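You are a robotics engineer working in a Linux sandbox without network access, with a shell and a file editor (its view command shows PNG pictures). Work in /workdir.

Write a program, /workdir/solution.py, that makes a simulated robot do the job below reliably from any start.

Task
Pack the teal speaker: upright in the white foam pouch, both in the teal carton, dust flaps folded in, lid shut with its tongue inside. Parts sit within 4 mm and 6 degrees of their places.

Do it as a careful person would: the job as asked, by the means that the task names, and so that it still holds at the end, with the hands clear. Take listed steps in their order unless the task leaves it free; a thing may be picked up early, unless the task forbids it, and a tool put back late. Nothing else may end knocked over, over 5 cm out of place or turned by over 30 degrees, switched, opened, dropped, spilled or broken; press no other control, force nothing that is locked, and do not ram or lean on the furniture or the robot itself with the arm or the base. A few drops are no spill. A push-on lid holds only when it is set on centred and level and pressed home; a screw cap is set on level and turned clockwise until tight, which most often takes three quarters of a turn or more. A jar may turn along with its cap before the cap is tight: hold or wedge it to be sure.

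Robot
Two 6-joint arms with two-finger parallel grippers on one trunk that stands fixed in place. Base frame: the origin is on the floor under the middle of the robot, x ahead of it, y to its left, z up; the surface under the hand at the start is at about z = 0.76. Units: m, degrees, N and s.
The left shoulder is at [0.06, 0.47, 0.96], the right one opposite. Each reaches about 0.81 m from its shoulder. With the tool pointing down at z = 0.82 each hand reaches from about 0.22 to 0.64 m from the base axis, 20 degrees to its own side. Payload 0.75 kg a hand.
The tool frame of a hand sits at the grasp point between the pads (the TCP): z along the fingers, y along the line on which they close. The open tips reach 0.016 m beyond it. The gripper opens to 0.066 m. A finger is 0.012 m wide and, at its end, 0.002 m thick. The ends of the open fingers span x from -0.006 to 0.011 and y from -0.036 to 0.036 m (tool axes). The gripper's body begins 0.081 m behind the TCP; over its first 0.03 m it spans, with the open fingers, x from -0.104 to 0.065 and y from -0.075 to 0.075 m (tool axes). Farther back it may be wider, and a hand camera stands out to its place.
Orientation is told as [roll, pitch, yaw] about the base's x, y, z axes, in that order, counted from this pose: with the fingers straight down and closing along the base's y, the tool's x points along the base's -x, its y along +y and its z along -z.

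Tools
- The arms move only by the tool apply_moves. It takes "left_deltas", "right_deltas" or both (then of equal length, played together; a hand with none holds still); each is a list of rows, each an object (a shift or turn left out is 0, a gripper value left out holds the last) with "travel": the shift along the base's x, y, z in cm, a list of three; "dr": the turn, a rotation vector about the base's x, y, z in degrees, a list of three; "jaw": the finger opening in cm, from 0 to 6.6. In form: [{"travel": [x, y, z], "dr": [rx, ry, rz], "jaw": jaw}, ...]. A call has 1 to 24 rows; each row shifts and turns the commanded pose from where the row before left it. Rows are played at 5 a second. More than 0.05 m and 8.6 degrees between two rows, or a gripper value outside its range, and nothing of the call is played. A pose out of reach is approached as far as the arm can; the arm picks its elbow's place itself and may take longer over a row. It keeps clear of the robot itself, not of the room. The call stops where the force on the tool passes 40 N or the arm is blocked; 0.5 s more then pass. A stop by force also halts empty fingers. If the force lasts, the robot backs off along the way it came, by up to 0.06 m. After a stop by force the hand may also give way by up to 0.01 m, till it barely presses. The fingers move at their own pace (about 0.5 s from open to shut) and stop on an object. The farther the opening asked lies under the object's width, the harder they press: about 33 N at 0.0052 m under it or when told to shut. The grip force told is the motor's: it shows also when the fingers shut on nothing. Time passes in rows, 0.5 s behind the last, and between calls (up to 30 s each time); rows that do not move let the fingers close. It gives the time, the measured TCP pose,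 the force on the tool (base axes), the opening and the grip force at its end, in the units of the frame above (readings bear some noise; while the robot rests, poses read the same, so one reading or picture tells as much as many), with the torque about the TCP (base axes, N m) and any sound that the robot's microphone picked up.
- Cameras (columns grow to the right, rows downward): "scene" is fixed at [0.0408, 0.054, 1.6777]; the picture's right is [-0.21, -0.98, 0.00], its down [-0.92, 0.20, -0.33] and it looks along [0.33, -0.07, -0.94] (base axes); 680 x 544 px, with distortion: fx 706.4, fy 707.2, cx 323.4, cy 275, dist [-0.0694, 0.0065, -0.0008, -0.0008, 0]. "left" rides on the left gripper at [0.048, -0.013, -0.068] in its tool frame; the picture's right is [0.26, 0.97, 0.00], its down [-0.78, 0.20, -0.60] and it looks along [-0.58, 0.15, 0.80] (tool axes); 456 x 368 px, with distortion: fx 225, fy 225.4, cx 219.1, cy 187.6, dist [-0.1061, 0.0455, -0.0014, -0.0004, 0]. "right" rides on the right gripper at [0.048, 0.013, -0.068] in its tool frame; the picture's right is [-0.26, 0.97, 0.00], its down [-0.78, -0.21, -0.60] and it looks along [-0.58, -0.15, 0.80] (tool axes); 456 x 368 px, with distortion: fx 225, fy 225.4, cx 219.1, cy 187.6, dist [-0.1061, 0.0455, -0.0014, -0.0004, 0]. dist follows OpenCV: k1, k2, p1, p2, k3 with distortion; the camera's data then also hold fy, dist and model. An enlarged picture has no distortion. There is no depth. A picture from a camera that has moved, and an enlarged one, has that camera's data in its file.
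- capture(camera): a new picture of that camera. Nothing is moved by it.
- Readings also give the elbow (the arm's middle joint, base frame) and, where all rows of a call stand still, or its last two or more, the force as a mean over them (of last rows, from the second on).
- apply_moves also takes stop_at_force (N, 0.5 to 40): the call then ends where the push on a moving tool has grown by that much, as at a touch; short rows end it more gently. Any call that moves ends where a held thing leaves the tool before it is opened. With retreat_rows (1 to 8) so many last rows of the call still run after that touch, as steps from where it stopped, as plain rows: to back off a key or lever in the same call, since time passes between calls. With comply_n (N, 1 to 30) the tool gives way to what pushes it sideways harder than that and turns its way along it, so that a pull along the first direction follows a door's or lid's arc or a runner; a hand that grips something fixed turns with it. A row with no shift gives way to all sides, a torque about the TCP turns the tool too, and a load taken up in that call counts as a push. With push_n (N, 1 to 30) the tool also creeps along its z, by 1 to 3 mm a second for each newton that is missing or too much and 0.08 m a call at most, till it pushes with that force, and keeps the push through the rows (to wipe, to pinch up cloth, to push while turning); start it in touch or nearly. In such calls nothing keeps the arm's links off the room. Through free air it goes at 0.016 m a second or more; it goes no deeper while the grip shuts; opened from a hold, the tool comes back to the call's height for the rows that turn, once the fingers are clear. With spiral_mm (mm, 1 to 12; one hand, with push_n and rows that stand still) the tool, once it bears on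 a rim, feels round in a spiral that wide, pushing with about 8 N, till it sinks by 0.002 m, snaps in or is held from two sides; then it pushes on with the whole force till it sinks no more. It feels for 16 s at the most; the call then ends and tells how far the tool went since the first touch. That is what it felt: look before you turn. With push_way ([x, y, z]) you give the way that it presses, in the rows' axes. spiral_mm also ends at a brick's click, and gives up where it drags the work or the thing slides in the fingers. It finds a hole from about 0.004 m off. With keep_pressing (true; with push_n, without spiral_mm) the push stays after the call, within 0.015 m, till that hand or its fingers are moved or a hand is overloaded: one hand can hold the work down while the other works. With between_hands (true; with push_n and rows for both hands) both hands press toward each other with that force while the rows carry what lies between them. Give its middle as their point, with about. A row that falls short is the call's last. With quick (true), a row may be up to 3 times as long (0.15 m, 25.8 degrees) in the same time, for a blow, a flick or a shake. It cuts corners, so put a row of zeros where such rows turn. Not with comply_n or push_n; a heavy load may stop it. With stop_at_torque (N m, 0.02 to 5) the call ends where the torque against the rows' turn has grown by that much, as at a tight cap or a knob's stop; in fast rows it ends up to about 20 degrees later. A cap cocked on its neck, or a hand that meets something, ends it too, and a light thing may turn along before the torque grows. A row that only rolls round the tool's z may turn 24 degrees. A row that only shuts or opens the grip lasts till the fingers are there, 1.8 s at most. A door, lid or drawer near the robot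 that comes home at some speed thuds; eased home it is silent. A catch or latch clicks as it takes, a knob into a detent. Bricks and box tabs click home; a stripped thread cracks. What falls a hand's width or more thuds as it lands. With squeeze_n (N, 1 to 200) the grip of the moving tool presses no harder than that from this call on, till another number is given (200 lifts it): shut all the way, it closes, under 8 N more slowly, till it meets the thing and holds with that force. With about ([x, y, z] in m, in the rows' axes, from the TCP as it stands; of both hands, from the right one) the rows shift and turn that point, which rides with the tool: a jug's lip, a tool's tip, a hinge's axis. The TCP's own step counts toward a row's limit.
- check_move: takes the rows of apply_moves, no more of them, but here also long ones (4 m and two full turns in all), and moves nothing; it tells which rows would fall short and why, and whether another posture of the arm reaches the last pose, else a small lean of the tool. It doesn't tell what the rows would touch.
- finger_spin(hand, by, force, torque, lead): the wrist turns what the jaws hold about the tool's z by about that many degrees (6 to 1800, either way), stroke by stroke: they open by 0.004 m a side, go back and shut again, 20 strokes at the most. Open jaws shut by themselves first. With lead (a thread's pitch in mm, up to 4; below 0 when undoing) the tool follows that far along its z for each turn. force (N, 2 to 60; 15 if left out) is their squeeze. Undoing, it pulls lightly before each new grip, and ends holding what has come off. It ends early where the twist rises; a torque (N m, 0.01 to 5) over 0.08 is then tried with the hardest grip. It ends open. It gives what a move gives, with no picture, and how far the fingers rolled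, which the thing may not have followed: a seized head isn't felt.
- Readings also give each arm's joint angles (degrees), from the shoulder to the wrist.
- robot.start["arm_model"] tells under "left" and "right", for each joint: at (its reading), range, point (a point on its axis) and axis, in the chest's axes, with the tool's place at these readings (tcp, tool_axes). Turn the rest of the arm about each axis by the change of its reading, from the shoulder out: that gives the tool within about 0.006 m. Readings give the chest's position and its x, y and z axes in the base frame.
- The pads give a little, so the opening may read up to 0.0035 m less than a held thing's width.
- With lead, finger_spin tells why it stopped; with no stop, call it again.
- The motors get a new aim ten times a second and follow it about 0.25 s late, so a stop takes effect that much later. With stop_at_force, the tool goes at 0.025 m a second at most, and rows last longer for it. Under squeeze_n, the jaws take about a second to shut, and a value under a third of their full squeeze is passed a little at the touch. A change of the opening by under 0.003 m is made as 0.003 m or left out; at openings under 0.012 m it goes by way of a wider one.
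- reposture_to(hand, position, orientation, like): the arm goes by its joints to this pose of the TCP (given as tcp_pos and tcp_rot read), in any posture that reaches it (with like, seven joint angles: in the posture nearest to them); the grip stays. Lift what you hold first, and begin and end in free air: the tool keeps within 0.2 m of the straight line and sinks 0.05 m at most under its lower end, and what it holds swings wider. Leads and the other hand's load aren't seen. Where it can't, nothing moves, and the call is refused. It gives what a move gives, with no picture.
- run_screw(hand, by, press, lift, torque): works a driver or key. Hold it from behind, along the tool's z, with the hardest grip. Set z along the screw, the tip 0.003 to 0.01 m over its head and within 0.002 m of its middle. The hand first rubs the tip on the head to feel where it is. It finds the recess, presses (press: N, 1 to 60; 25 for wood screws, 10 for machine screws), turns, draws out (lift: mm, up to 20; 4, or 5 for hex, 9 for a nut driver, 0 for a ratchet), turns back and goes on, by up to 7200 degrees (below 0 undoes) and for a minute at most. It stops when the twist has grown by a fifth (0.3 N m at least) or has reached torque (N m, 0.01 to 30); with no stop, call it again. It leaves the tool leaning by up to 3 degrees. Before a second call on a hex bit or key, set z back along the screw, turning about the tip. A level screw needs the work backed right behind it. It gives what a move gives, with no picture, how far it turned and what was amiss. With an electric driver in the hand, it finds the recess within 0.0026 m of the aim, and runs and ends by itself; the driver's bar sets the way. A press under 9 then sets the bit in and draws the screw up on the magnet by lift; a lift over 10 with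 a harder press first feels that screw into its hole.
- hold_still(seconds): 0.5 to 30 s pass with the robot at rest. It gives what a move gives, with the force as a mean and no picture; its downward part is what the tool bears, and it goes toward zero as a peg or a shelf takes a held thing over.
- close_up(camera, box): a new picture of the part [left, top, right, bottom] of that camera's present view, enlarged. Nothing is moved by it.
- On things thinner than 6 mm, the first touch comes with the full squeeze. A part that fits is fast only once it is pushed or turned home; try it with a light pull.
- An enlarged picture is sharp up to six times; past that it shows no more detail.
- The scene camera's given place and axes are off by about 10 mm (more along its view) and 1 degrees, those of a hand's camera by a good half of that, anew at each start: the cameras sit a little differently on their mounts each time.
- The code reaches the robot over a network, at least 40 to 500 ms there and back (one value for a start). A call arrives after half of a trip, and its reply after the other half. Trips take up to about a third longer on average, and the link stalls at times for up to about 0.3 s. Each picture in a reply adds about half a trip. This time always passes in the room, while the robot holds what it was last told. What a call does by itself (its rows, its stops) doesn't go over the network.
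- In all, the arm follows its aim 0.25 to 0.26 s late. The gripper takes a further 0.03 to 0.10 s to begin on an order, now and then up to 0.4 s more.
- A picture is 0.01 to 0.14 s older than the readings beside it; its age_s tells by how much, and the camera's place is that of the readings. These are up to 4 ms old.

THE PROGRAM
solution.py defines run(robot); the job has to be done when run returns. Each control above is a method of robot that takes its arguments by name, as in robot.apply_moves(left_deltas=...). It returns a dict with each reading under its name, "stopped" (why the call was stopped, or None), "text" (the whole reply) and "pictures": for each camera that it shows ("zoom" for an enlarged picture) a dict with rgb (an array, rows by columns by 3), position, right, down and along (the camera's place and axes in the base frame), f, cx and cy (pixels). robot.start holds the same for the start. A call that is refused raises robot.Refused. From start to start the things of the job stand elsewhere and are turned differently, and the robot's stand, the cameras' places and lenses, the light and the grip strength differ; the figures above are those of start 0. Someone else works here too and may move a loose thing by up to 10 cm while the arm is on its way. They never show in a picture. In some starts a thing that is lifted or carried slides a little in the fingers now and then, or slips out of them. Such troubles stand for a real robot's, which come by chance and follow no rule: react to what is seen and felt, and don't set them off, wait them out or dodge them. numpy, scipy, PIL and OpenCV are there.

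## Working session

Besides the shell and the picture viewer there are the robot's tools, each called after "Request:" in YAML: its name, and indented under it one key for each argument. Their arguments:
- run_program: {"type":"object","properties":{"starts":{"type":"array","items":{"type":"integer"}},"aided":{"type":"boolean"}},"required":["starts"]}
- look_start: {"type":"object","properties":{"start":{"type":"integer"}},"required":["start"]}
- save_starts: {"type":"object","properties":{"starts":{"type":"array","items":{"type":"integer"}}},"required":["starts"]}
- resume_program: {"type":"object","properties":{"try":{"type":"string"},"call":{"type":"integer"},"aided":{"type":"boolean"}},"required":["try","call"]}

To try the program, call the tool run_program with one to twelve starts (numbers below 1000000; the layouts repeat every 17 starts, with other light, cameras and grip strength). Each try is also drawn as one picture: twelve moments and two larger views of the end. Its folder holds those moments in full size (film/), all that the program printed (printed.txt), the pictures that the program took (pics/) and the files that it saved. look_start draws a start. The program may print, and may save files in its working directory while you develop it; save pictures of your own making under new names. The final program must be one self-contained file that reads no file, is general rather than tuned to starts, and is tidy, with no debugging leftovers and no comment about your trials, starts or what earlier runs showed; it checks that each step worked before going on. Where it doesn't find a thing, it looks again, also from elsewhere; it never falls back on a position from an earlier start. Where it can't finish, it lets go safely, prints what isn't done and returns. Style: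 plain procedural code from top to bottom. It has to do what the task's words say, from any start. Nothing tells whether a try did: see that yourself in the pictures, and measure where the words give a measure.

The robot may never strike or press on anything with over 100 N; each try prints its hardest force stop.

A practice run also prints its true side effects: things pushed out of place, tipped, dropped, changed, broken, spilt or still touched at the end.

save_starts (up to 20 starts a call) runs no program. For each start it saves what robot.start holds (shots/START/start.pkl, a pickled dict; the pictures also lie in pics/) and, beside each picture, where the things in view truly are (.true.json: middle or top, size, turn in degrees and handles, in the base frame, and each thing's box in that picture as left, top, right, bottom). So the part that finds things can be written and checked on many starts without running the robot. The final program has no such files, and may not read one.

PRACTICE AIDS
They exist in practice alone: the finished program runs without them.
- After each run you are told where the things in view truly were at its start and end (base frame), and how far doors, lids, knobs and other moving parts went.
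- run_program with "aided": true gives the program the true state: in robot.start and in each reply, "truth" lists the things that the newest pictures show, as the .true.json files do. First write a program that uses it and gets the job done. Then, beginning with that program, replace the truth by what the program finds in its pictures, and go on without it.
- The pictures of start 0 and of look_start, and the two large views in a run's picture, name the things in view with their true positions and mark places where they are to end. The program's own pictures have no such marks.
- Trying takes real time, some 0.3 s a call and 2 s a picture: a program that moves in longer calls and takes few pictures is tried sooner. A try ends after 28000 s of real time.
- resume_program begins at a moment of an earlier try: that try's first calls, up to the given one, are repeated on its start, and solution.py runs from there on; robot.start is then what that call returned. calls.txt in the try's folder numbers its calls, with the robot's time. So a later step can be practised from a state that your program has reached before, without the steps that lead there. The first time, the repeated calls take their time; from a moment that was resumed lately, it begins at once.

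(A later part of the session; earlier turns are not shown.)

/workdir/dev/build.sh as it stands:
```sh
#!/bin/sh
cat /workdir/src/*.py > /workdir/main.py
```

```bash
cd /workdir; cat src/d_arm.py src/e_look.py
```

```text
# ---------------------------------------------------------------- arms
# The joints' readings are off by constant angles ('offset'), and the camera sits off its
# given place ('mount'). Both are found from pictures. 'hand' poses are true ones.

DOWN = np.diag([-1.0, 1.0, -1.0])
TOOL_AXES = ry(-np.pi / 2) @ DOWN
PLAY = np.array([0.30, 0.78, 0.42, 0.10, 0.12, 0.26]) * DEG     # half the friction's dead band
SAG = np.array([0, -0.9, -0.65, 0, 0, 0]) * DEG                 # how far the joints give under the arm's weight
LOWEST = np.array([-170, -100, 26, -170, 15, -171]) * DEG
HIGHEST = np.array([170, 66, 165, 170, 122, 171]) * DEG
EASY_ELBOW = 45 * DEG                                           # a straighter arm is unsteady
OVER_ALL = 0.21                                                 # a height over all things


def forward(arm, q):
    upper, fore, tool, crank = arm['links']
    R = rz(q[0]) @ ry(q[1] + q[2] - np.pi / 2)
    wrist = arm['shoulder'] + (rz(q[0]) @ ry(q[1] + crank))[:, 2] * upper + R[:, 0] * fore
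    R = R @ rx(q[3]) @ ry(q[4]) @ rx(q[5]) @ TOOL_AXES
    return frame(R, wrist + tool * R[:, 2])


def inverse(arm, T):
    """The joint angles for a tool pose; out of reach, the arm comes out stretched."""
    upper, fore, tool, crank = arm['links']
    w = T[:3, 3] - tool * T[:3, 2] - arm['shoulder']
    d = min(norm(w), upper + fore - 1e-6)
    waist = np.arctan2(w[1], w[0])
    lift = np.arctan2(norm(w[:2]), w[2]) - np.arccos((upper**2 + d * d - fore**2) / (2 * upper * d)) - crank
    elbow = np.arccos((d * d - upper**2 - fore**2) / (2 * upper * fore)) + crank
    M = (rz(waist) @ ry(lift + elbow - np.pi / 2)).T @ T[:3, :3] @ TOOL_AXES.T
    return np.array([waist, lift, elbow, np.arctan2(M[1, 0], -M[2, 0]), np.arccos(np.clip(M[0, 0], -1, 1)),
                     np.arctan2(M[0, 1], M[0, 2])])


def tool_read(reply, side):
    R = Rotation.from_euler('xyz', reply[side + '_tcp_rot'], degrees=True).as_matrix()
    return frame(R @ DOWN, reply[side + '_tcp_pos'])


def new_arm(robot, side):
    model, chest = robot.start['arm_model'][side], np.array(robot.start['chest position'])
    shoulder, elbow, wrist = (np.array(model['point'][i]) for i in (1, 3, 5))
    crank = np.arctan2(norm((elbow - shoulder)[:2]) * np.sign((elbow - shoulder)[:2] @ (wrist - shoulder)[:2]),
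                       (elbow - shoulder)[2]) - model['at'][1] * DEG
    tool, lens = tool_read(robot.start, side), robot.start['pictures'][side]
    given = inv(tool) @ camera_of(lens)
    arm = dict(robot=robot, side=side, shoulder=np.round(chest + shoulder, 3), lens=lens,
               links=(norm(elbow - shoulder), norm(wrist - elbow), norm(model['tcp'] - wrist), crank),
               given=given, mount=given, offset=np.zeros(6), trim=np.eye(4), views=[], ready=False, held=None,
               shut=False, brightest=0, sag=SAG, gap=robot.start[side + '_grip_width'])
    arm['q'] = inverse(arm, tool)
    arm['aim'] = forward(arm, arm['q'] + SAG)
    if norm(to_six(frame(DOWN) @ tool)[3:]) < 2.5 * DEG:        # told to point straight down, the hand sags a little
        arm['aim'][:3, :3] = DOWN
    return arm


def hand(arm, q=None):
    return forward(arm, (arm['q'] if q is None else q) + arm['offset']) @ arm['trim']


def joints_for(arm, H):
    return inverse(arm, H @ inv(arm['trim'])) - arm['offset']


def reaches(arm, H, spare=0):
    q = joints_for(arm, H)
    return bool((q > LOWEST + spare).all() and (q < HIGHEST - spare).all())


def drive(arm, path, jaw=None, touching=False, rest=0, **options):
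    """Play a path of joint angles, then so many rows of rest.

    The command leads each moving joint by its friction, and by the sag that earlier moves showed.
    """
    side, start = arm['side'], arm['q']
    rows, aim, expected, way = [], arm['aim'], start, np.zeros(6)
    for q in np.minimum(np.reshape(path, (-1, 6)), HIGHEST + 2 * DEG):
        gone = q - expected
        way = np.sign(gone) * ((np.abs(gone) > 0.05 * DEG) | (gone * way > 0))
        last, aim, expected = aim, forward(arm, q + arm['sag'] + way * PLAY), expected + np.abs(way) * gone
        step = to_six(inv(last) @ aim)
        count = int(max(norm(step[:3]) / 0.048, norm(step[3:]) / (8.4 * DEG))) + 1
        travel, spin = last[:3, :3] @ step[:3] * 100 / count, last[:3, :3] @ step[3:] / DEG / count
        rows += [dict(travel=travel.tolist(), dr=spin.tolist()) for _ in range(count)]
    rows += [{} for _ in range(rest if rows else max(rest, 1))]
    if jaw is not None:
        rows[0]['jaw'], arm['shut'] = jaw * 100, jaw == 0
    for first in range(0, len(rows), 24):
        reply = arm['robot'].apply_moves(**{side + '_deltas': rows[first:first + 24]}, **options)
        stopped = reply['stopped'] or 'a pose was out of reach' * ('out of reach' in reply['text'])
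        if stopped:
            break
    tool = tool_read(reply, side)
    arm.update(q=inverse(arm, tool), gap=reply[side + '_grip_width'], aim=tool if stopped else aim)
    if stopped:
        if 'left the tool' in stopped:
            forget_load(arm)
        raise Trouble('the %s arm was stopped: %s' % (side, stopped))
    if not touching:
        trust = np.interp(np.abs(expected - start).max(), [2 * DEG, 20 * DEG], [0.5, 0.9])
        arm['sag'] = np.clip(arm['sag'] + trust * (expected - arm['q']), -5 * DEG, 5 * DEG)
    return reply


def forget_load(arm):
    if arm['held'] and arm['held']['name'] == 'pouch':
        reshape(arm['held'], FIRST_FORM['pouch'])
    arm['held'] = None


def nudge(arm, step, rows=1, rest=1):
    """Shift the command a little; unlike a new aim, this cannot overshoot. Rows go by tenths of a millimetre."""
    step = rows * np.round(step / rows, 4)
    deltas = [dict(travel=(step * 100 / rows).tolist())] * rows + [{}] * rest
    reply = arm['robot'].apply_moves(**{arm['side'] + '_deltas': deltas})
    arm.update(q=inverse(arm, tool_read(reply, arm['side'])), aim=shift(*step) @ arm['aim'])


def eased(count):
    """Shares of a way that begin and end gently."""
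    speed = np.minimum(1, np.minimum(np.arange(1, count + 3), np.arange(count + 2, 0, -1)) / 3)
    return np.cumsum(speed) / speed.sum()


def line_to(arm, H, step, start=None):
    """Joint angles along a straight line to the pose H, with the wrist kept within its range."""
    qa = arm['q'] if start is None else joints_for(arm, start)
    qb = joints_for(arm, H)
    A, B = hand(arm, np.r_[qa[:5], 0]), hand(arm, np.r_[qb[:5], 0])
    length = max(norm(B[:3, 3] - A[:3, 3]) / step, np.abs(qb - qa).max() / (250 * DEG * step))
    path = []
    for u in eased(int(length) + 1) if length > 0.05 else ():
        spin = (1 - u) * qa[5] + u * qb[5]
        q = joints_for(arm, blend(A, B, u))
        path.append(np.r_[q[:5], spin + q[5]])
    return path


def move(arm, poses, step=0.03, **options):
    """Go in straight lines through some poses."""
    path = []
    for start, H in zip([None, *poses], poses):
        path += line_to(arm, H, step, start)
    return drive(arm, path, **options)


def settle(arm, H, point, within=0.0008, below=0.005):
    """Correct by the readings till that point of the hand is in its place.

    Small misses are left to the wrist, whose joints have the least friction.
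    """
    for _ in range(6):
        now = hand(arm)
        miss, twist = apply(H, point) - apply(now, point), yaw_of(H @ inv(now))
        wrist = apply(now, [0, 0, -arm['links'][2]])
        lever = apply(now, point) - wrist
        swing = turn(np.cross(lever, miss * [1, 1, 0]) / (lever @ lever) - twist * unit(lever))
        goal = frame(swing, wrist) @ frame(p=-wrist) @ now
        if not -0.0025 < miss[2] < below or tilt_of(H @ inv(goal)) > 1.2 * DEG:
            goal = shift(z=-np.clip(miss[2], 0, below) * (miss[2] < below)) @ H
        elif norm(miss[:2]) < within and abs(twist) < 0.5 * DEG:
            break
        drive(arm, [joints_for(arm, goal)], rest=1)


def set_jaw(arm, gap, **options):
    return drive(arm, [], jaw=gap, touching=True, rest=2, **options)


def leaned(arm, H, point, most, elbow=LOWEST[2]):
    """The pose leaned about a point of the hand till the elbow is bent that far, or None."""
    pivot = apply(H, point)
    axis = unit(np.cross(pivot - arm['shoulder'], [0, 0, 1]))
    for lean in np.linspace(0, most, int(most / (1.5 * DEG)) + 2):
        pose = frame(turn(lean * axis), pivot) @ frame(p=-pivot) @ H
        if joints_for(arm, pose)[2] > elbow:
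            return pose if reaches(arm, pose) else None
    return None


def within_reach(arm, H, point, most):
    """The pose, leaned by a share of the allowed angle for a steady arm, or by all of it for reach."""
    for share, elbow in ((0.5, EASY_ELBOW), (0.7, 35 * DEG), (1, LOWEST[2])):
        pose = leaned(arm, H, point, share * most, elbow)
        if pose is not None:
            return pose
    raise Trouble('the %s arm does not reach its work' % arm['side'])


def lowest_point(arm):
    """The foot of what the hand holds, or else its fingertips."""
    return arm['hold'][:3, 3] if arm['held'] else TIP


def lifted(arm, H, height):
    """The pose raised till its lowest point is that high over the bench."""
    point = lowest_point(arm)
    H = shift(z=max(0, TABLE + height - apply(H, point)[2])) @ H
    pose = leaned(arm, H, point, 40 * DEG, 32 * DEG)
    return H if pose is None else pose


def drawn_back(arm, distance):
    """The hand's pose drawn back along its fingers."""
    return lifted(arm, hand(arm) @ shift(z=-distance), 0)


def park(arm):
    """Take the hand out of the way and out of the scene camera's view of the work."""
    H = frame(DOWN, [0.30, 0.50 * np.sign(arm['shoulder'][1]), 1.05])
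    if norm(hand(arm)[:3, 3] - H[:3, 3]) > 0.03:
        low = apply(hand(arm), lowest_point(arm))[2] < TABLE + OVER_ALL - 0.02
        back = drawn_back(arm, 0.06 * (low and not arm['held']))
        move(arm, [back, lifted(arm, back, OVER_ALL), H], step=0.025 if arm['held'] else 0.045)


# ---------------------------------------------------------------- finding the things

MAT_DEPTH = 0.28
FREE = [0.03] * 3 + [0.1] * 3                        # how far a fit may shift and turn a pose
STANDING = [0.03, 0.03, 0.0005, 0.002, 0.002, 0.1]
FORM_SPREAD = {'speaker': [], 'pouch': [1e-4], 'carton': [0.05] * 4,
               FALLEN_SPEAKER: [0.02] * 2, FALLEN_POUCH: [], FALLEN_PAIR: [0.001, 0.002]}


def new_thing(name):
    thing = dict(name=name, pose=None, touches=0, carried=0, contents=[], seats=np.zeros((0, 2)))
    reshape(thing, FIRST_FORM[name])
    return thing


def reshape(thing, form):
    """Give a thing its form, its mesh and points along its edges to keep clear of."""
    mesh = BUILD[thing['name']](form)
    ends = mesh['V'][mesh['E'][:, :2]]
    points = np.concatenate([ends[:, 0] + u * (ends[:, 1] - ends[:, 0]) for u in np.linspace(0, 1, 12)])
    points = points[np.unique(np.round(points / 0.008), axis=0, return_index=True)[1]]
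    thing.update(form=np.array(form), mesh=mesh, points=points)


def meshes_of(things, view, but=()):
    """The meshes of the things with a known place, as seen from a camera at that pose."""
    return [moved(thing['mesh'], inv(view) @ thing['pose']) for thing in things.values()
            if thing['pose'] is not None and thing['name'] not in but]


def find_on_bench(pic, view, thing, far):
    """Search a picture of the bench, so far ahead, for a thing; returns pose, form and quality, or None."""
    name, top = thing['name'], HEIGHT[thing['name']]
    white, teal = channels(pic)[..., 0] > 0.3, channels(pic)[..., 1] > 0.3
    share = cv2.blur(np.float32(teal if name == 'speaker' else white | teal), (25, 25))
    shifts, loaded = grid(0.04, 0.004), name == 'carton' and thing['contents']
    for form in [thing['form'], *(LATER_FOLDS if loaded else SLID_OUT[6::6] if name == FALLEN_PAIR else ())]:
        yaws = np.arange(0, {FALLEN_SPEAKER: 90, 'pouch': 180}.get(name, 360), 6) * DEG
        if loaded and form[LID] < 120 * DEG:
            yaws = np.arange(-72, 73, 6) * DEG
        mesh, found = BUILD[name](form), []
        for x, y in itertools.product(np.arange(0.25, far, 0.08), np.arange(-0.32, 0.33, 0.08)):
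            T = inv(view) @ shift(x, y, TABLE)
            uv = pixels(pic, apply(T, shifts + [0, 0, top]))
            likely = ((sample(share, uv[None])[0] > 0.3) | (name == FALLEN_SPEAKER)) & in_view(pic, uv)
            if likely.any():
                found.append(search(pic, mesh, T, shifts[likely], yaws))
        T, _, quality = best_of(fit(pic, BUILD[name], T, form, (), [0.03] * 5 + [0.2] + FORM_SPREAD[name])
                                for _, T in sorted(found, key=lambda entry: -entry[0])[:8])
        if quality > 0.74 and tilt_of(view @ T) < 10 * DEG:
            ray = apply(view @ T, [0, 0, top]) - view[:3, 3]
            place = view[:3, 3] + ray * (TABLE + top - view[2, 3]) / ray[2]
            return frame(rz(yaw_of(view @ T)), place - [0, 0, top]), form, quality
    return None


def find(arms, guises, pic, bench):
    """Search a picture of the scene, then the bench with the hands' cameras, for a thing standing or fallen.

    Returns the guise that fits best, with its pose noted, or None.
    """
    far = 0.66 if bench['area'] is None else bench['area'][0, 0] + MAT_DEPTH + 0.08

    def seen_in(pic, view):
        best, most = None, 0
        for thing in guises:
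            found = find_on_bench(pic, view, thing, far) if most < 0.96 else None
            if found and found[2] > most:
                best, (pose, form, most) = thing, found
        if best:
            best['pose'] = pose
            reshape(best, form)
        return best

    seen = seen_in(pic, shift(*bench['error']) @ camera_of(pic))
    for arm in arms if seen is None else ():
        park(arm)
    for arm, aside in itertools.product(arms, (0.18, 0.03)):
        R = ry(5 * DEG) @ DOWN
        H = leaned(arm, frame(R, [0.30, aside * np.sign(arm['shoulder'][1]), TABLE + 0.30]), TIP, 30 * DEG)
        if seen is None and H is not None and not arm['held']:
            move(arm, [H], step=0.045, jaw=WIDE)
            pic = arm['robot'].capture(camera=arm['side'])['pictures'][arm['side']]
            seen = seen_in(pic, hand(arm) @ arm['mount'])
            park(arm)
    return seen


def work_area(pic, things):
    """The corners of the patch of the black mat from its near edge to the farthest of the things.

    The near edge may be hidden or dark, so it is reckoned from the far one, where the green bench begins.
    """
    feet = np.concatenate([apply(thing['pose'], rounded(*HALF_SIZE[name], 0, 0)) for name, thing in things.items()])
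    low, high = feet.min(0)[:2], feet.max(0)[:2]
    x, y = np.meshgrid(np.arange(0.45, low[0] + MAT_DEPTH + 0.04, 0.002), np.arange(-0.25, 0.25, 0.004))
    points = apply(inv(camera_of(pic)), np.stack([x, y, np.full_like(x, TABLE)], -1))
    rgb = np.log(sample(np.float32(pic['rgb']), pixels(pic, points)) + 8)
    step = np.float32([[-1] * 8 + [0] * 3 + [1] * 8]) / 8
    greener = np.median(cv2.filter2D(np.clip(rgb[..., 1] - rgb[..., 0], -0.4, 0.4), -1, step), axis=0)
    if greener.max() > 0.08:
        low[0] = min(low[0], x[0, greener.argmax()] - MAT_DEPTH)
    return np.array([low - [0, 0.02], high + [0, 0.02]])


def find_fingers(arm):
    """Find where the camera sits on the hand from the outline of the open fingers.

    They are as dark as the mat, so each pixel is taken from the brightest of all pictures so far.
    """
    form, T = np.array([arm['gap']]), inv(arm['given'])
    pic = arm['robot'].close_up(camera=arm['side'], box=[0, 0, *arm['lens']['rgb'].shape[1::-1]])['pictures']['zoom']
    arm['brightest'] = np.maximum(arm['brightest'], pic['rgb'])
    pic = dict(pic, rgb=arm['brightest'])

    def near_tips(edges):
        return edges['P'][:, 2] > -0.025

    edges = outline(fingers_mesh(form), T, step=0.002)
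    edges = pick_rows(edges, near_tips(edges))
    smooth = cv2.GaussianBlur(channels(pic)[..., 2], (0, 0), 1.2)
    slopes = np.stack([cv2.Sobel(smooth, cv2.CV_32F, 1, 0), cv2.Sobel(smooth, cv2.CV_32F, 0, 1)], -1) / 4
    shifts, scores = grid(0.018, 0.001, axes=3), []
    for some in np.array_split(shifts, 20):
        slope = sample(slopes, pixels(pic, apply(T, edges['P'])[None] + some[:, None]))
        darker = np.maximum(-(slope * on_screen(pic, T, edges)[1]).sum(-1), 0)
        scores.append(np.minimum(darker * (darker / (norm(slope, axis=-1) + 1e-6)) ** 4, 0.06).mean(1))
    T = frame(p=shifts[np.concatenate(scores).argmax()]) @ T
    arm['mount'] = inv(fit(pic, fingers_mesh, T, form, (), [0.01] * 3 + [0.006] * 3 + [1e-6], 0.0015, near_tips)[0])


def calibrate(arm):
    """Find the joints' offsets: things stand upright on the bench and stay put between views."""
    def misses(x):
        trim, out, last = from_six(x[6:]), [x / np.repeat([1.5 * DEG, 0.001, 0.5 * DEG], [6, 3, 3])], {}
        for key, q, seen in arm['views']:
            T = forward(arm, q + x[:6]) @ trim @ arm['mount'] @ seen
            noise = 0.6 * DEG if key[0] == 'carton' else 0.3 * DEG
            out += [T[:2, 2] / noise, [(T[2, 3] - TABLE - HEIGHT[key[0]]) / 0.003]]
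            if key in last:
                out.append(to_six(inv(last[key]) @ T)[[0, 1, 2, 5]] / [0.0005, 0.0005, 0.001, 0.2 * DEG])
            last[key] = T
        return np.concatenate(out)

    x = np.r_[arm['offset'], to_six(arm['trim'])]
    for scale in (8, 1.5):
        x = least_squares(misses, x, loss='cauchy', f_scale=scale, x_scale=0.01, max_nfev=15).x
    arm['offset'], arm['trim'] = x[:6], from_six(x[6:])


def hand_picture(arm, points):
    """An enlarged picture from the hand's camera round some points in the base frame."""
    if arm['held']:
        points = np.r_[points, apply(hand(arm) @ arm['hold'], padded(arm['held']['mesh'], 0.008))]
    pic = enlarge(arm['robot'], arm['side'], arm['lens'], apply(inv(hand(arm) @ arm['mount']), points))
    if pic is None:
        raise Trouble('the %s hand does not see its work' % arm['side'])
    arm['q'] = inverse(arm, camera_of(pic) @ inv(arm['given']))
    return pic, hand(arm) @ arm['mount']


def in_hand(arm):
    """The meshes of the fingers and of what they hold, in the camera's frame."""
    meshes = [fingers_mesh([arm['gap']])]
    if arm['held']:
        meshes.append(moved(arm['held']['mesh'], arm['hold']))
    return [moved(mesh, inv(arm['mount'])) for mesh in meshes]


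def check_load(arm):
    if arm['held'] and arm['held']['name'] != 'carton' and arm['gap'] < 0.03:
        name = arm['held']['name']
        forget_load(arm)
        raise Trouble('the %s is not in the fingers' % name)


def measure_hold(arm, things, pic):
    """See how the load sits in the fingers, where it may have slid or swung; False if it is not made out.

    The empty pouch gives too much to be measured, and the carton is held too near.
    """
    check_load(arm)
    thing = arm['held']
    if thing['name'] == 'carton' or thing['name'] == 'pouch' and not thing['contents']:
        return True
    others = in_hand(arm)[:1] + meshes_of(things, hand(arm) @ arm['mount'])
    spread = [0.01] * 3 + [0.05] * 3 + [0.03] * len(thing['form'])
    changes = [shift(x, 0, z) for z in (0, -0.008) for x in (0, 0.01, -0.01, 0.02, -0.02)]
    for change in changes + [frame(ry(swing * DEG)) for swing in (12, -12, 25, -25)]:
        grip = frame(p=apply(inv(arm['hold']), TIP))
        T, form, quality = fit(pic, BUILD[thing['name']], inv(arm['mount']) @ arm['hold'] @ grip @ change @ inv(grip),
                               thing['form'], others, spread, 0.006, is_bright)
        if quality > 0.6:
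            arm['hold'] = arm['mount'] @ T
            reshape(thing, form)
            return True
    return False


def look(arm, things, name, doubt=0.015, spread=STANDING, needed=True, least=0.62):
    """Measure a standing thing with the hand's camera; doubt is how far off it may be.

    Returns the picture and the thing's pose in the camera's frame.
    """
    thing, top = things[name], HEIGHT[name]
    for doubt in (doubt, 0.07) if needed else (doubt,):
        pic, view = hand_picture(arm, apply(thing['pose'], padded(thing['mesh'], doubt)))
        if arm['held'] and not measure_hold(arm, things, pic):
            raise Trouble('the %s has moved in the fingers' % arm['held']['name'])
        others, form = in_hand(arm) + meshes_of(things, view, but=[name]), thing['form']
        yaws = np.linspace(-1, 1, 7) * min(300 * doubt, 15) * DEG
        T = search(pic, thing['mesh'], inv(view) @ thing['pose'], grid(doubt, 0.002), yaws, others)[1]
        if name == 'carton':
            if needed and thing['contents']:
                form = search_folds(pic, T, form, others + [moved(mesh, T) for mesh in thing['contents']])
            form = np.where(np.abs(form - OPEN_FOLDS) < 10 * DEG, OPEN_FOLDS, form)
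        if name == FALLEN_PAIR:
            form = search_slide(pic, T, others)[0]
        T, form, quality = fit(pic, BUILD[name], T, form, others, spread + FORM_SPREAD[name], min(doubt, 0.008))
        if quality > least and tilt_of(view @ T) < 10 * DEG:
            break
    else:
        if needed:
            raise Trouble('the %s is not where it was seen before' % name)
        return pic, None
    if spread is FREE and quality > 0.8 and len(arm['views']) < 14:
        arm['views'].append(((name, thing['touches']), arm['q'], T @ shift(z=top)))
        calibrate(arm)
    thing['pose'] = levelled(hand(arm) @ arm['mount'] @ T, top)
    reshape(thing, form)
    return pic, T


def bearing(arm, point):
    return np.arctan2(point[1] - arm['shoulder'][1], point[0] - arm['shoulder'][0])


def viewpoint(arm, thing, yaw, distance, lean=0):
    """A pose from which the hand's camera sees a thing's top past the fingertips, or None."""
    target = apply(thing['pose'], [0, 0, HEIGHT[thing['name']]])
    sight = distance * unit(np.array([-0.25, 0, 1])) + arm['mount'][:3, 3]
    sight += np.array([-0.03, 0, 0.04]) * (thing['name'] == 'carton')
    for lean in np.arange(lean, 50 * DEG, 3 * DEG):
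        R = turn(-lean * rz(bearing(arm, target))[:, 1]) @ rz(yaw) @ DOWN
        H = frame(R, target - R @ sight)
        H = shift(z=max(0, TABLE + OVER_ALL + 0.03 * np.sin(lean) - apply(H, TIP)[2])) @ H
        if reaches(arm, H, spare=8 * DEG):
            return H
    return None


def view_from_above(arm, things, name, yaw=None, doubt=0.02):
    """Move the empty hand over a thing, turned to about that yaw, and look at it."""
    thing = things[name]
    yaw = yaw_of(hand(arm) @ frame(DOWN)) if yaw is None else yaw
    for yaw in (yaw, bearing(arm, thing['pose'][:3, 3])):
        H = viewpoint(arm, thing, yaw, 0.19)
        if H is not None:
            move(arm, [lifted(arm, hand(arm), OVER_ALL), H], step=0.04, jaw=WIDE, squeeze_n=200)
            whole = name == 'pouch' or name == 'carton' and thing['form'][:3].min() > 120 * DEG
            return look(arm, things, name, doubt, FREE if whole else STANDING)
    raise Trouble('the %s arm cannot look at the %s' % (arm['side'], name))


def get_ready(arm, things, name):
    """Calibrate an arm by looking at a thing from several sides."""
    find_fingers(arm)
    for swing, distance, lean in ((0, 0.23, 8), (-80, 0.19, 0), (-20, 0.27, 28), (80, 0.19, 0), (20, 0.18, 0)):
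        yaw = bearing(arm, things[name]['pose'][:3, 3]) + swing * DEG
        H = viewpoint(arm, things[name], yaw, distance, lean * DEG)
        if H is not None:
            move(arm, [H], step=0.04)
            if len(arm['views']) < 3:
                find_fingers(arm)
            look(arm, things, name, 0.025 if arm['views'] else 0.06, FREE)
    arm['ready'] = True
```

```bash
cd /workdir; cat src/f_plan.py src/g_carry.py
```

```text
# ---------------------------------------------------------------- planning

GRIP_DEPTH = {'speaker': 0.017, 'pouch': 0.020, 'carton': 0.017}
GRIP_LINE = {'speaker': -0.0008, 'pouch': 0, 'carton': 0.0343}     # the carton is held by its front wall
OFF_MIDDLE = {'pouch': 0.0023, 'carton': 0.0028}                   # a part that sits farther off is centred
SLIDE = {'pouch': [0.0003], 'carton': [0.00035, 0.0007]}           # how far each slides for a degree of slant
HAND_BOXES = np.array([[(-0.006, -0.041, 0.004), (0.011, 0.041, 0.016)],        # fingers
                       [(-0.013, -0.050, -0.014), (0.014, 0.050, 0.004)],
                       [(-0.023, -0.062, -0.039), (0.019, 0.062, -0.014)],
                       [(-0.030, -0.075, -0.081), (0.026, 0.075, -0.039)],
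                       [(0.020, -0.035, -0.100), (0.085, 0.035, -0.052)],       # camera
                       [(-0.104, -0.075, -0.200), (0.085, 0.075, -0.081)]])     # body


def obstacles(things, but=()):
    points = [apply(thing['pose'], thing['points']) for thing in things.values()
              if thing['pose'] is not None and thing['name'] not in but]
    return np.concatenate(points + [[(0, 0, 1)]])


def room(points, T, boxes):
    """The least distance from some points to boxes that stand at the pose T."""
    P = apply(inv(T), points)[:, None]
    return norm(np.maximum(np.maximum(boxes[:, 0] - P, P - boxes[:, 1]), 0), axis=2).min()


def boxes_of(thing):
    """One box round a thing's body and one round what stands out from its top."""
    V, top = thing['mesh']['V'], HEIGHT[thing['name']]
    body = np.array([*HALF_SIZE[thing['name']], top])
    upper = V[V[:, 2] > top - 0.002]
    return np.array([[body * [-1, -1, 0], body], [upper.min(0), upper.max(0)]])


def room_from_above(points, thing, place):
    """The room round a thing at some place, whatever the heights."""
    return room(points, place, boxes_of(thing) * [1, 1, 0] + [[0, 0, -1], [0, 0, 1]])


def is_overhung(things, name):
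    """Whether the carton's lid or a flap is in the way over a thing."""
    points = obstacles(things, but=[name])
    return room_from_above(points[points[:, 2] > TABLE + 0.11], things[name], things[name]['pose']) < 0.006


def room_for(arm, points, H):
    """The room round a hand at the pose H and round what it holds, which may slide down in the fingers."""
    if not arm['held']:
        return room(points, H, HAND_BOXES)
    load = boxes_of(arm['held']) - [[0, 0, 0.015], [0, 0, 0]]
    return min(room(points, H, HAND_BOXES), room(points, H @ arm['hold'], load))


def pose_cost(arm, points, H, point, most):
    """How awkward a working pose is; infinite where it is out of reach or too tight."""
    near = norm(H[:2, 3] - arm['shoulder'][:2]) < 0.7
    pose = leaned(arm, H, point, most, LOWEST[2] + 3 * DEG) if near else None
    gap = -1 if pose is None else room(np.r_[points, points - [0, 0, 0.03]], pose, HAND_BOXES)
    if gap < 0.004 or not reaches(arm, pose, 3 * DEG):
        return np.inf
    q = joints_for(arm, pose)
    return (tilt_of(pose @ inv(H)) / DEG + max(0, 0.02 - gap) / 0.004
            + (max(0, EASY_ELBOW - q[2]) / (7 * DEG)) ** 2 + (q[5] / (120 * DEG)) ** 2)


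def grips(arms, things, name):
    """The ways to hold a thing across its width, as (cost, arm, the thing's pose in the hand)."""
    thing = things[name]
    if thing['pose'] is None:
        return [(0, arm, arm['hold']) for arm in arms if arm['held'] is thing]
    if is_overhung(things, name):
        return []
    points, found = obstacles(things, but=[name]), []
    middle = [0, GRIP_LINE[name], HEIGHT[name] - GRIP_DEPTH[name]]
    pitches = np.array([0, -10, 10] if name == 'carton' else [0, -10, 10, -20, 20]) * DEG
    for arm, flip, pitch in itertools.product(arms, FLIPS, pitches):
        grip = frame(flip[:3, :3] @ ry(pitch) @ DOWN, middle) @ frame(p=-TIP)
        cost = pose_cost(arm, points, thing['pose'] @ grip, TIP, 5 * DEG) + abs(pitch) / (9 * DEG)
        found += [(cost, arm, inv(grip))] if cost < np.inf else []
    return found


def best_way(options, points, places, heights):
    """The cheapest of some grips to bring a thing down at one of some places, as (cost, arm, hold, place)."""
    best = (np.inf, None, None, None)
    for (cost, arm, hold), place in itertools.product(options, places):
        for height, most, weight in zip(heights, (6 * DEG, 1.5 * DEG), (0.4, 1)):
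            if cost < best[0]:
                cost += weight * pose_cost(arm, points, place @ shift(z=height) @ inv(hold), hold[:3, 3], most)
        if cost < best[0]:
            best = (cost, arm, hold, place)
    return best


def way_into(arms, things, name, container):
    rim = HEIGHT[container]
    places = [] if is_overhung(things, container) else [things[container]['pose'] @ flip for flip in FLIPS]
    return best_way(grips(arms, things, name), obstacles(things, but=[name, container]), places,
                    (rim + 0.006, rim + GRIP_DEPTH[name] - HEIGHT[name]))


def transfers(things):
    return [pair for pair in (('speaker', 'pouch'), ('pouch', 'carton')) if pair[0] in things]


def with_pose(things, name, pose):
    return {**things, name: dict(things[name], pose=pose)}


def at_berth(carton):
    """Whether the carton stands where both arms can work on its lid."""
    off = to_six(inv(carton['berth']) @ carton['pose'])
    return norm(off[:2]) < 0.03 and abs(off[5]) < 9 * DEG


def way_to_berth(arms, things):
    carton, points = things['carton'], obstacles(things, but=['carton'])
    free = room_from_above(points, carton, carton['berth']) > 0.012
    return best_way(grips(arms, things, 'carton'), points, [carton['berth']] * int(free), (0.005, 0))


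def hitch(arms, things):
    """How awkward the steps that remain are; a next step that no arm can make counts heavily."""
    cost, most = (min(way_into(arms, things, 'speaker', 'pouch')[0], 60), 8) if 'speaker' in things else (0, 20)
    if not at_berth(things['carton']):
        cost += min(way_to_berth(arms, things)[0] / 4, most)
        things = with_pose(things, 'carton', things['carton']['berth'])
    return cost + (min(way_into(arms, things, 'pouch', 'carton')[0], most) if 'pouch' in things else 0)


def free_places(arms, things, area, name):
    """Free places for a thing on the bench, those that both arms reach well first."""
    points, found = obstacles(things, but=[name]), []
    if name == 'pouch':
        points = np.r_[points, apply(things['carton']['berth'], things['carton']['points'])]
    for yaw in np.arange(0, 360 if name == 'carton' else 180, 30) * DEG:
        half = np.abs(rz(yaw)[:2, :2]) @ HALF_SIZE[name]
        for x, y in itertools.product(*map(np.arange, area[0] + half, area[1] - half, (0.02, 0.02))):
            place = frame(rz(yaw), [x, y, TABLE])
            gap = room_from_above(points, things[name], place)
            far = max(norm((place[:3, 3] - arm['shoulder'])[:2]) for arm in arms)
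            if gap > 0.02:
                found.append((max(far, 0.52) + max(0, 0.055 - gap), place))
    return [place for _, place in sorted(found, key=lambda entry: entry[0])]


def way_aside(arms, things, area, name):
    """The best place to set a thing down for what follows, as (cost, arm, hold, place)."""
    options, points = grips(arms, things, name), obstacles(things, but=[name])
    places = free_places(arms, things, area, name) if options else []
    if name == 'carton' and way_to_berth(arms, things)[1]:
        places.insert(0, things[name]['berth'])
    best, tried = (np.inf, None, None, None), 0
    for place in places:
        cost, arm, hold, place = best_way(options, points, [place @ flip for flip in FLIPS[:1 + (name != 'carton')]],
                                          (0.02, 0))
        if cost < np.inf:
            cost = cost / 2 + hitch(arms, with_pose(things, name, place))
            best, tried = min(best, (cost, arm, hold, place), key=lambda entry: entry[0]), tried + 1
        if tried > (20 if best[0] < 8 else 100):
            break
    return best


def centring_move(arms, things):
    """A move, as below, for a container in which a part has come to rest near an end, or else None.

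    The container is let fall a few millimetres with one end low; the part then slides towards that end.
    """
    thing = things.get('pouch', things['carton'])
    name = thing['name']
    slants = [-off / slide for off, slide in zip(thing['seats'][:, 0], SLIDE[name]) if abs(off) > OFF_MIDDLE[name]]
    if not slants or thing['carried'] > 6:
        return None
    slant = np.clip(slants[0], -12, 12) * DEG
    place = thing.get('berth', thing['pose']) @ frame(ry(slant), [0, 0, 0.0075 + HALF_SIZE[name][0] * abs(slant)])
    way = best_way(grips(arms, things, name), obstacles(things, but=[name]), [place], (0.02, 0))
    return (name, *way[1:]) if way[0] < 15 else None


def next_move(arms, things, area):
    """What to carry next, as (name, arm, hold, goal); the goal is a container's name or a place.

    The carton goes to its berth while it is still empty, so that nothing shifts in it afterwards.
    """
    name, goal = transfers(things)[0] if transfers(things) else (None, 'carton')
    if goal == 'carton' and not at_berth(things['carton']):
        name, cost, (arm, hold, goal) = 'carton', hitch(arms, things), way_to_berth(arms, things)[1:]
    else:
        cost, arm, hold, _ = way_into(arms, things, name, goal)
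    if arm and cost < 7:
        return name, arm, hold, goal
    moves = [(hitch(arms, things), name, arm, hold, goal)] if arm else []
    for other in ('pouch', 'speaker', 'carton'):
        if other in things and all(move[0] > (7 if other == 'pouch' else 12) for move in moves):
            cost, arm, hold, place = way_aside(arms, things, area, other)
            moves += [(cost + 3 + 3 * things[other]['carried'], other, arm, hold, place)] if arm else []
    if not moves:
        raise Trouble('no arm can move the %s on' % name)
    return min(moves, key=lambda entry: entry[0])[1:]


# ---------------------------------------------------------------- picking and placing

CARRY_HEIGHTS = (0.11, 0.135, 0.16, 0.19, 0.215, 0.24)
OPENING = {'speaker': WIDE, 'pouch': WIDE, 'carton': 0.026}
CLEARANCE = {'speaker': 0.006, 'pouch': 0.002, 'carton': 0.008}      # beside each open finger
LIFT = {'speaker': 0.02, 'pouch': 0.02, 'carton': 0.006}             # over the free bench
RELEASE = {'speaker': 0.057, 'pouch': WIDE, 'carton': 0.020}
OVER_RIM = {'pouch': 0.004, 'carton': 0.0075}                        # fingers that open lower would wedge


def travel(arm, things, H, heights, **options):
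    """Go to the pose H at the lowest of some heights that clears the things."""
    points = obstacles(things)
    for height in heights:
        via = [lifted(arm, hand(arm), height), lifted(arm, H, height)]
        if all(room_for(arm, points, hand(arm, q)) > 0.01 for q in line_to(arm, via[1], 0.015, via[0])):
            break
    move(arm, [*via, H], step=0.025 if arm['held'] else 0.035, **options)


def lower(arm, above, H, point, aside=np.inf):
    """Go down from one pose to another; come back and return False if the hand stays high or strays aside."""
    now, sag = hand(arm), arm['sag']
    goal = frame((now @ inv(above))[:3, :3], apply(H, point)) @ frame(p=-apply(H, point)) @ H
    for _ in range(2):
        move(arm, [goal], step=0.012)
        miss = apply(hand(arm), point) - apply(H, point)
        if abs(miss @ H[:3, 1]) > aside:
            break
        if miss[2] < 0.006:
            return True
    arm['sag'] = sag
    move(arm, [now])
    return False


def pick(arm, things, name, hold):
    """Take a thing so that it has the pose 'hold' in the hand."""
    thing, entry = things[name], GRIP_DEPTH[name] + 0.006

    def over(rise, lean):
        return within_reach(arm, shift(z=rise) @ thing['pose'] @ inv(hold), TIP, lean * DEG)

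    for _ in range(4):
        view_from_above(arm, things, name, yaw_of(thing['pose'] @ inv(hold) @ frame(DOWN)), doubt=0.03)
        if room(obstacles(things, but=[name]), over(0, 8), HAND_BOXES) < 0.001:
            raise Trouble('there is no room for the hand round the %s' % name)
        seen = thing['pose']
        move(arm, [over(entry + 0.015, 16)], jaw=OPENING[name])
        look(arm, things, name, doubt=0.008, needed=name != 'carton')
        if norm((thing['pose'] - seen)[:2, 3]) > 0.008:
            continue
        above, astride = over(entry, 10), over(entry - 0.009, 10)
        move(arm, [above], step=0.015)
        settle(arm, above, TIP, within=0.35 * CLEARANCE[name])
        if lower(arm, above, astride, TIP, CLEARANCE[name]) and lower(arm, astride, over(0, 8), TIP):
            break
    else:
        raise Trouble('the fingers do not get round the %s' % name)
    settle(arm, over(0, 8), TIP, within=0.003 if name == 'carton' else 0.0013, below=0.004)
    set_jaw(arm, 0, squeeze_n=25 if name == 'speaker' or thing['contents'] else 3 if name == 'pouch' else 12)
    arm.update(held=thing, hold=inv(hand(arm)) @ thing['pose'], origin=thing['pose'])
    thing.update(pose=None, touches=thing['touches'] + 1)
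    if name == 'pouch' and thing['contents']:
        reshape(thing, [0.92])
    move(arm, [lifted(arm, hand(arm), LIFT[name])], step=0.012)
    check_load(arm)


def let_go(arm):
    """Open the fingers a little and rise; returns the load's last pose."""
    name, pose = arm['held']['name'], hand(arm) @ arm['hold']
    set_jaw(arm, RELEASE[name])
    forget_load(arm)
    move(arm, [lifted(arm, hand(arm), apply(hand(arm), TIP)[2] - TABLE + 0.04)], step=0.015)
    return pose


def load_at(arm, pose, lean):
    return within_reach(arm, pose @ inv(arm['hold']), arm['hold'][:3, 3], lean * DEG)


def set_down(arm, things, place):
    """Stand the load on the bench."""
    thing, lift = arm['held'], LIFT[arm['held']['name']]
    travel(arm, things, load_at(arm, shift(z=lift) @ place, 10), (lift, *CARRY_HEIGHTS))
    measure_hold(arm, things, hand_picture(arm, np.zeros((0, 3)))[0])
    move(arm, [load_at(arm, shift(z=-0.0015) @ place, 3)], step=0.008, touching=True)
    pose = let_go(arm)
    thing.update(pose=frame(rz(yaw_of(pose)), [*pose[:2, 3], TABLE]), carried=thing['carried'] + 1)
    if not thing['contents']:
        view_from_above(arm, things, thing['name'])
    elif not shows_speaker(arm, things, thing['name']):
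        raise Trouble('the speaker is not seen in the %s' % thing['name'])


def side_view(arm, things, container, H):
    """The pose beside H from which the camera best fixes a container's place past the load, and how firmly."""
    thing, points, found = things[container], obstacles(things), [(-np.inf, 0, H)]
    for aside, back, height in itertools.product((-0.115, -0.085, 0.085, 0.115), (-0.035, -0.005, 0.025),
                                                 (0.11, 0.15, 0.19)):
        V = lifted(arm, frame(p=H[:3, :2] @ [back, aside] * [1, 1, 0]) @ H, height)
        if reaches(arm, V) and room_for(arm, points, V) > 0.012:
            T = inv(V @ arm['mount']) @ thing['pose']
            edges = outline(thing['mesh'], T, in_hand(arm), step=0.005)
            seen = is_strong(edges) & in_view(arm['lens'], pixels(arm['lens'], apply(T, edges['P'])), 12)
            rows = np.c_[edges['N'][:, :2], np.cross(edges['P'], edges['N'])[:, 2] / 0.03][seen]
            firmness = np.sqrt(abs(np.linalg.eigvalsh(rows.T @ rows)[0]))
            found.append((firmness - tilt_of(V @ inv(H)) / (15 * DEG) - 8 * height, firmness, V))
    return max(found, key=lambda entry: entry[0])[1:]


def put_into(arm, things, container):
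    """Lower the load into a container till the fingertips are at the rim, and let it go."""
    thing, target, rim = arm['held'], things[container], HEIGHT[container]
    place = way_into([arm], things, thing['name'], container)[3]
    if place is None:
        raise Trouble('the %s arm does not reach the %s' % (arm['side'], container))
    flip = inv(target['pose']) @ place

    def at(height, lean):
        return load_at(arm, target['pose'] @ flip @ shift(z=height), lean)

    def deepest():
        tips = apply(inv(arm['hold']), TIP + [(-0.005, 0, 0), (0.005, 0, 0)])
        return at(rim + OVER_RIM[container] - tips[:, 2].min(), 3)

    firmness, beside = side_view(arm, things, container, at(rim + 0.018, 15))
    if firmness > 2:
        travel(arm, things, beside, CARRY_HEIGHTS)
        look(arm, things, container, doubt=0.006)
    travel(arm, things, at(rim + 0.018, 15), CARRY_HEIGHTS)
    for _ in range(3):
        if not measure_hold(arm, things, hand_picture(arm, np.zeros((0, 3)))[0]):
            raise Trouble('the %s has moved in the fingers' % thing['name'])
        foot, above = arm['hold'][:3, 3], at(rim + 0.008, 8)
        move(arm, [above])
        settle(arm, above, foot, within=0.0012)
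        if lower(arm, above, at(rim - 0.012, 6), foot):
            break
    else:
        raise Trouble('the %s does not enter the %s' % (thing['name'], container))
    target['touches'] += 1
    if not lower(arm, at(rim - 0.012, 6), shift(z=0.004) @ deepest(), foot):
        raise Trouble('the %s sticks in the %s' % (thing['name'], container))
    look(arm, things, container, doubt=0.004, needed=False)
    settle(arm, deepest(), arm['hold'][:3, 3], within=0.001)
    let_go(arm)
    if not is_seated(arm, things, thing['name'], container):
        raise Trouble('the %s is not seen in the %s' % (thing['name'], container))


def shows_speaker(arm, things, container):
    """Look for the knob and key of a speaker that stands on a container's floor.

    Notes how far each part in the container sits from the middle of the one round it.
    """
    pic, T = view_from_above(arm, things, container)
    plain, nested = FIRST_FORM['pouch'], container == 'carton'
    wrap = [moved(pouch_mesh(plain), shift(z=SEAT))] * nested
    others = in_hand(arm) + [moved(things[container]['mesh'], T)]

    def controls(edges):
        return is_strong(edges) & (np.abs(edges['P'][:, :2]) < [0.03, 0.015]).all(1)

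    def rim(edges):
        return edges['P'][:, 2] > HEIGHT['pouch'] - 0.0005

    U, _, quality = best_of(fit(pic, speaker_mesh, T @ shift(z=SEAT * (1 + nested)) @ flip, np.zeros(0),
                                others + [moved(mesh, T) for mesh in wrap], STANDING, 0.007, controls)
                            for flip in FLIPS)
    places = [(inv(T) @ U)[:2, 3]]
    if quality < 0.55 or norm(places[0]) > 0.012:
        return False
    if nested:
        others.append(moved(speaker_mesh(), U))
        P = best_of(fit(pic, pouch_mesh, T @ shift(x, places[0][1] / 2, SEAT), plain, others,
                        STANDING + FORM_SPREAD['pouch'], 0.003, rim) for x in (0, -0.003, 0.003))[0]
        places.insert(0, (inv(T) @ P)[:2, 3])
    things[container].update(contents=[moved(speaker_mesh(), inv(T) @ U), *wrap],
                             seats=np.diff(places, axis=0, prepend=0))
    return True


def is_seated(arm, things, name, container):
    """See whether a thing sits in its container; if so, it is a part of that from now on."""
    things[name]['pose'] = None
    if shows_speaker(arm, things, container):
        del things[name]
    return name not in things
```

```bash
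cd /workdir; sh dev/build.sh; cp dev/exp.py solution.py
```

```text
(no output)
```

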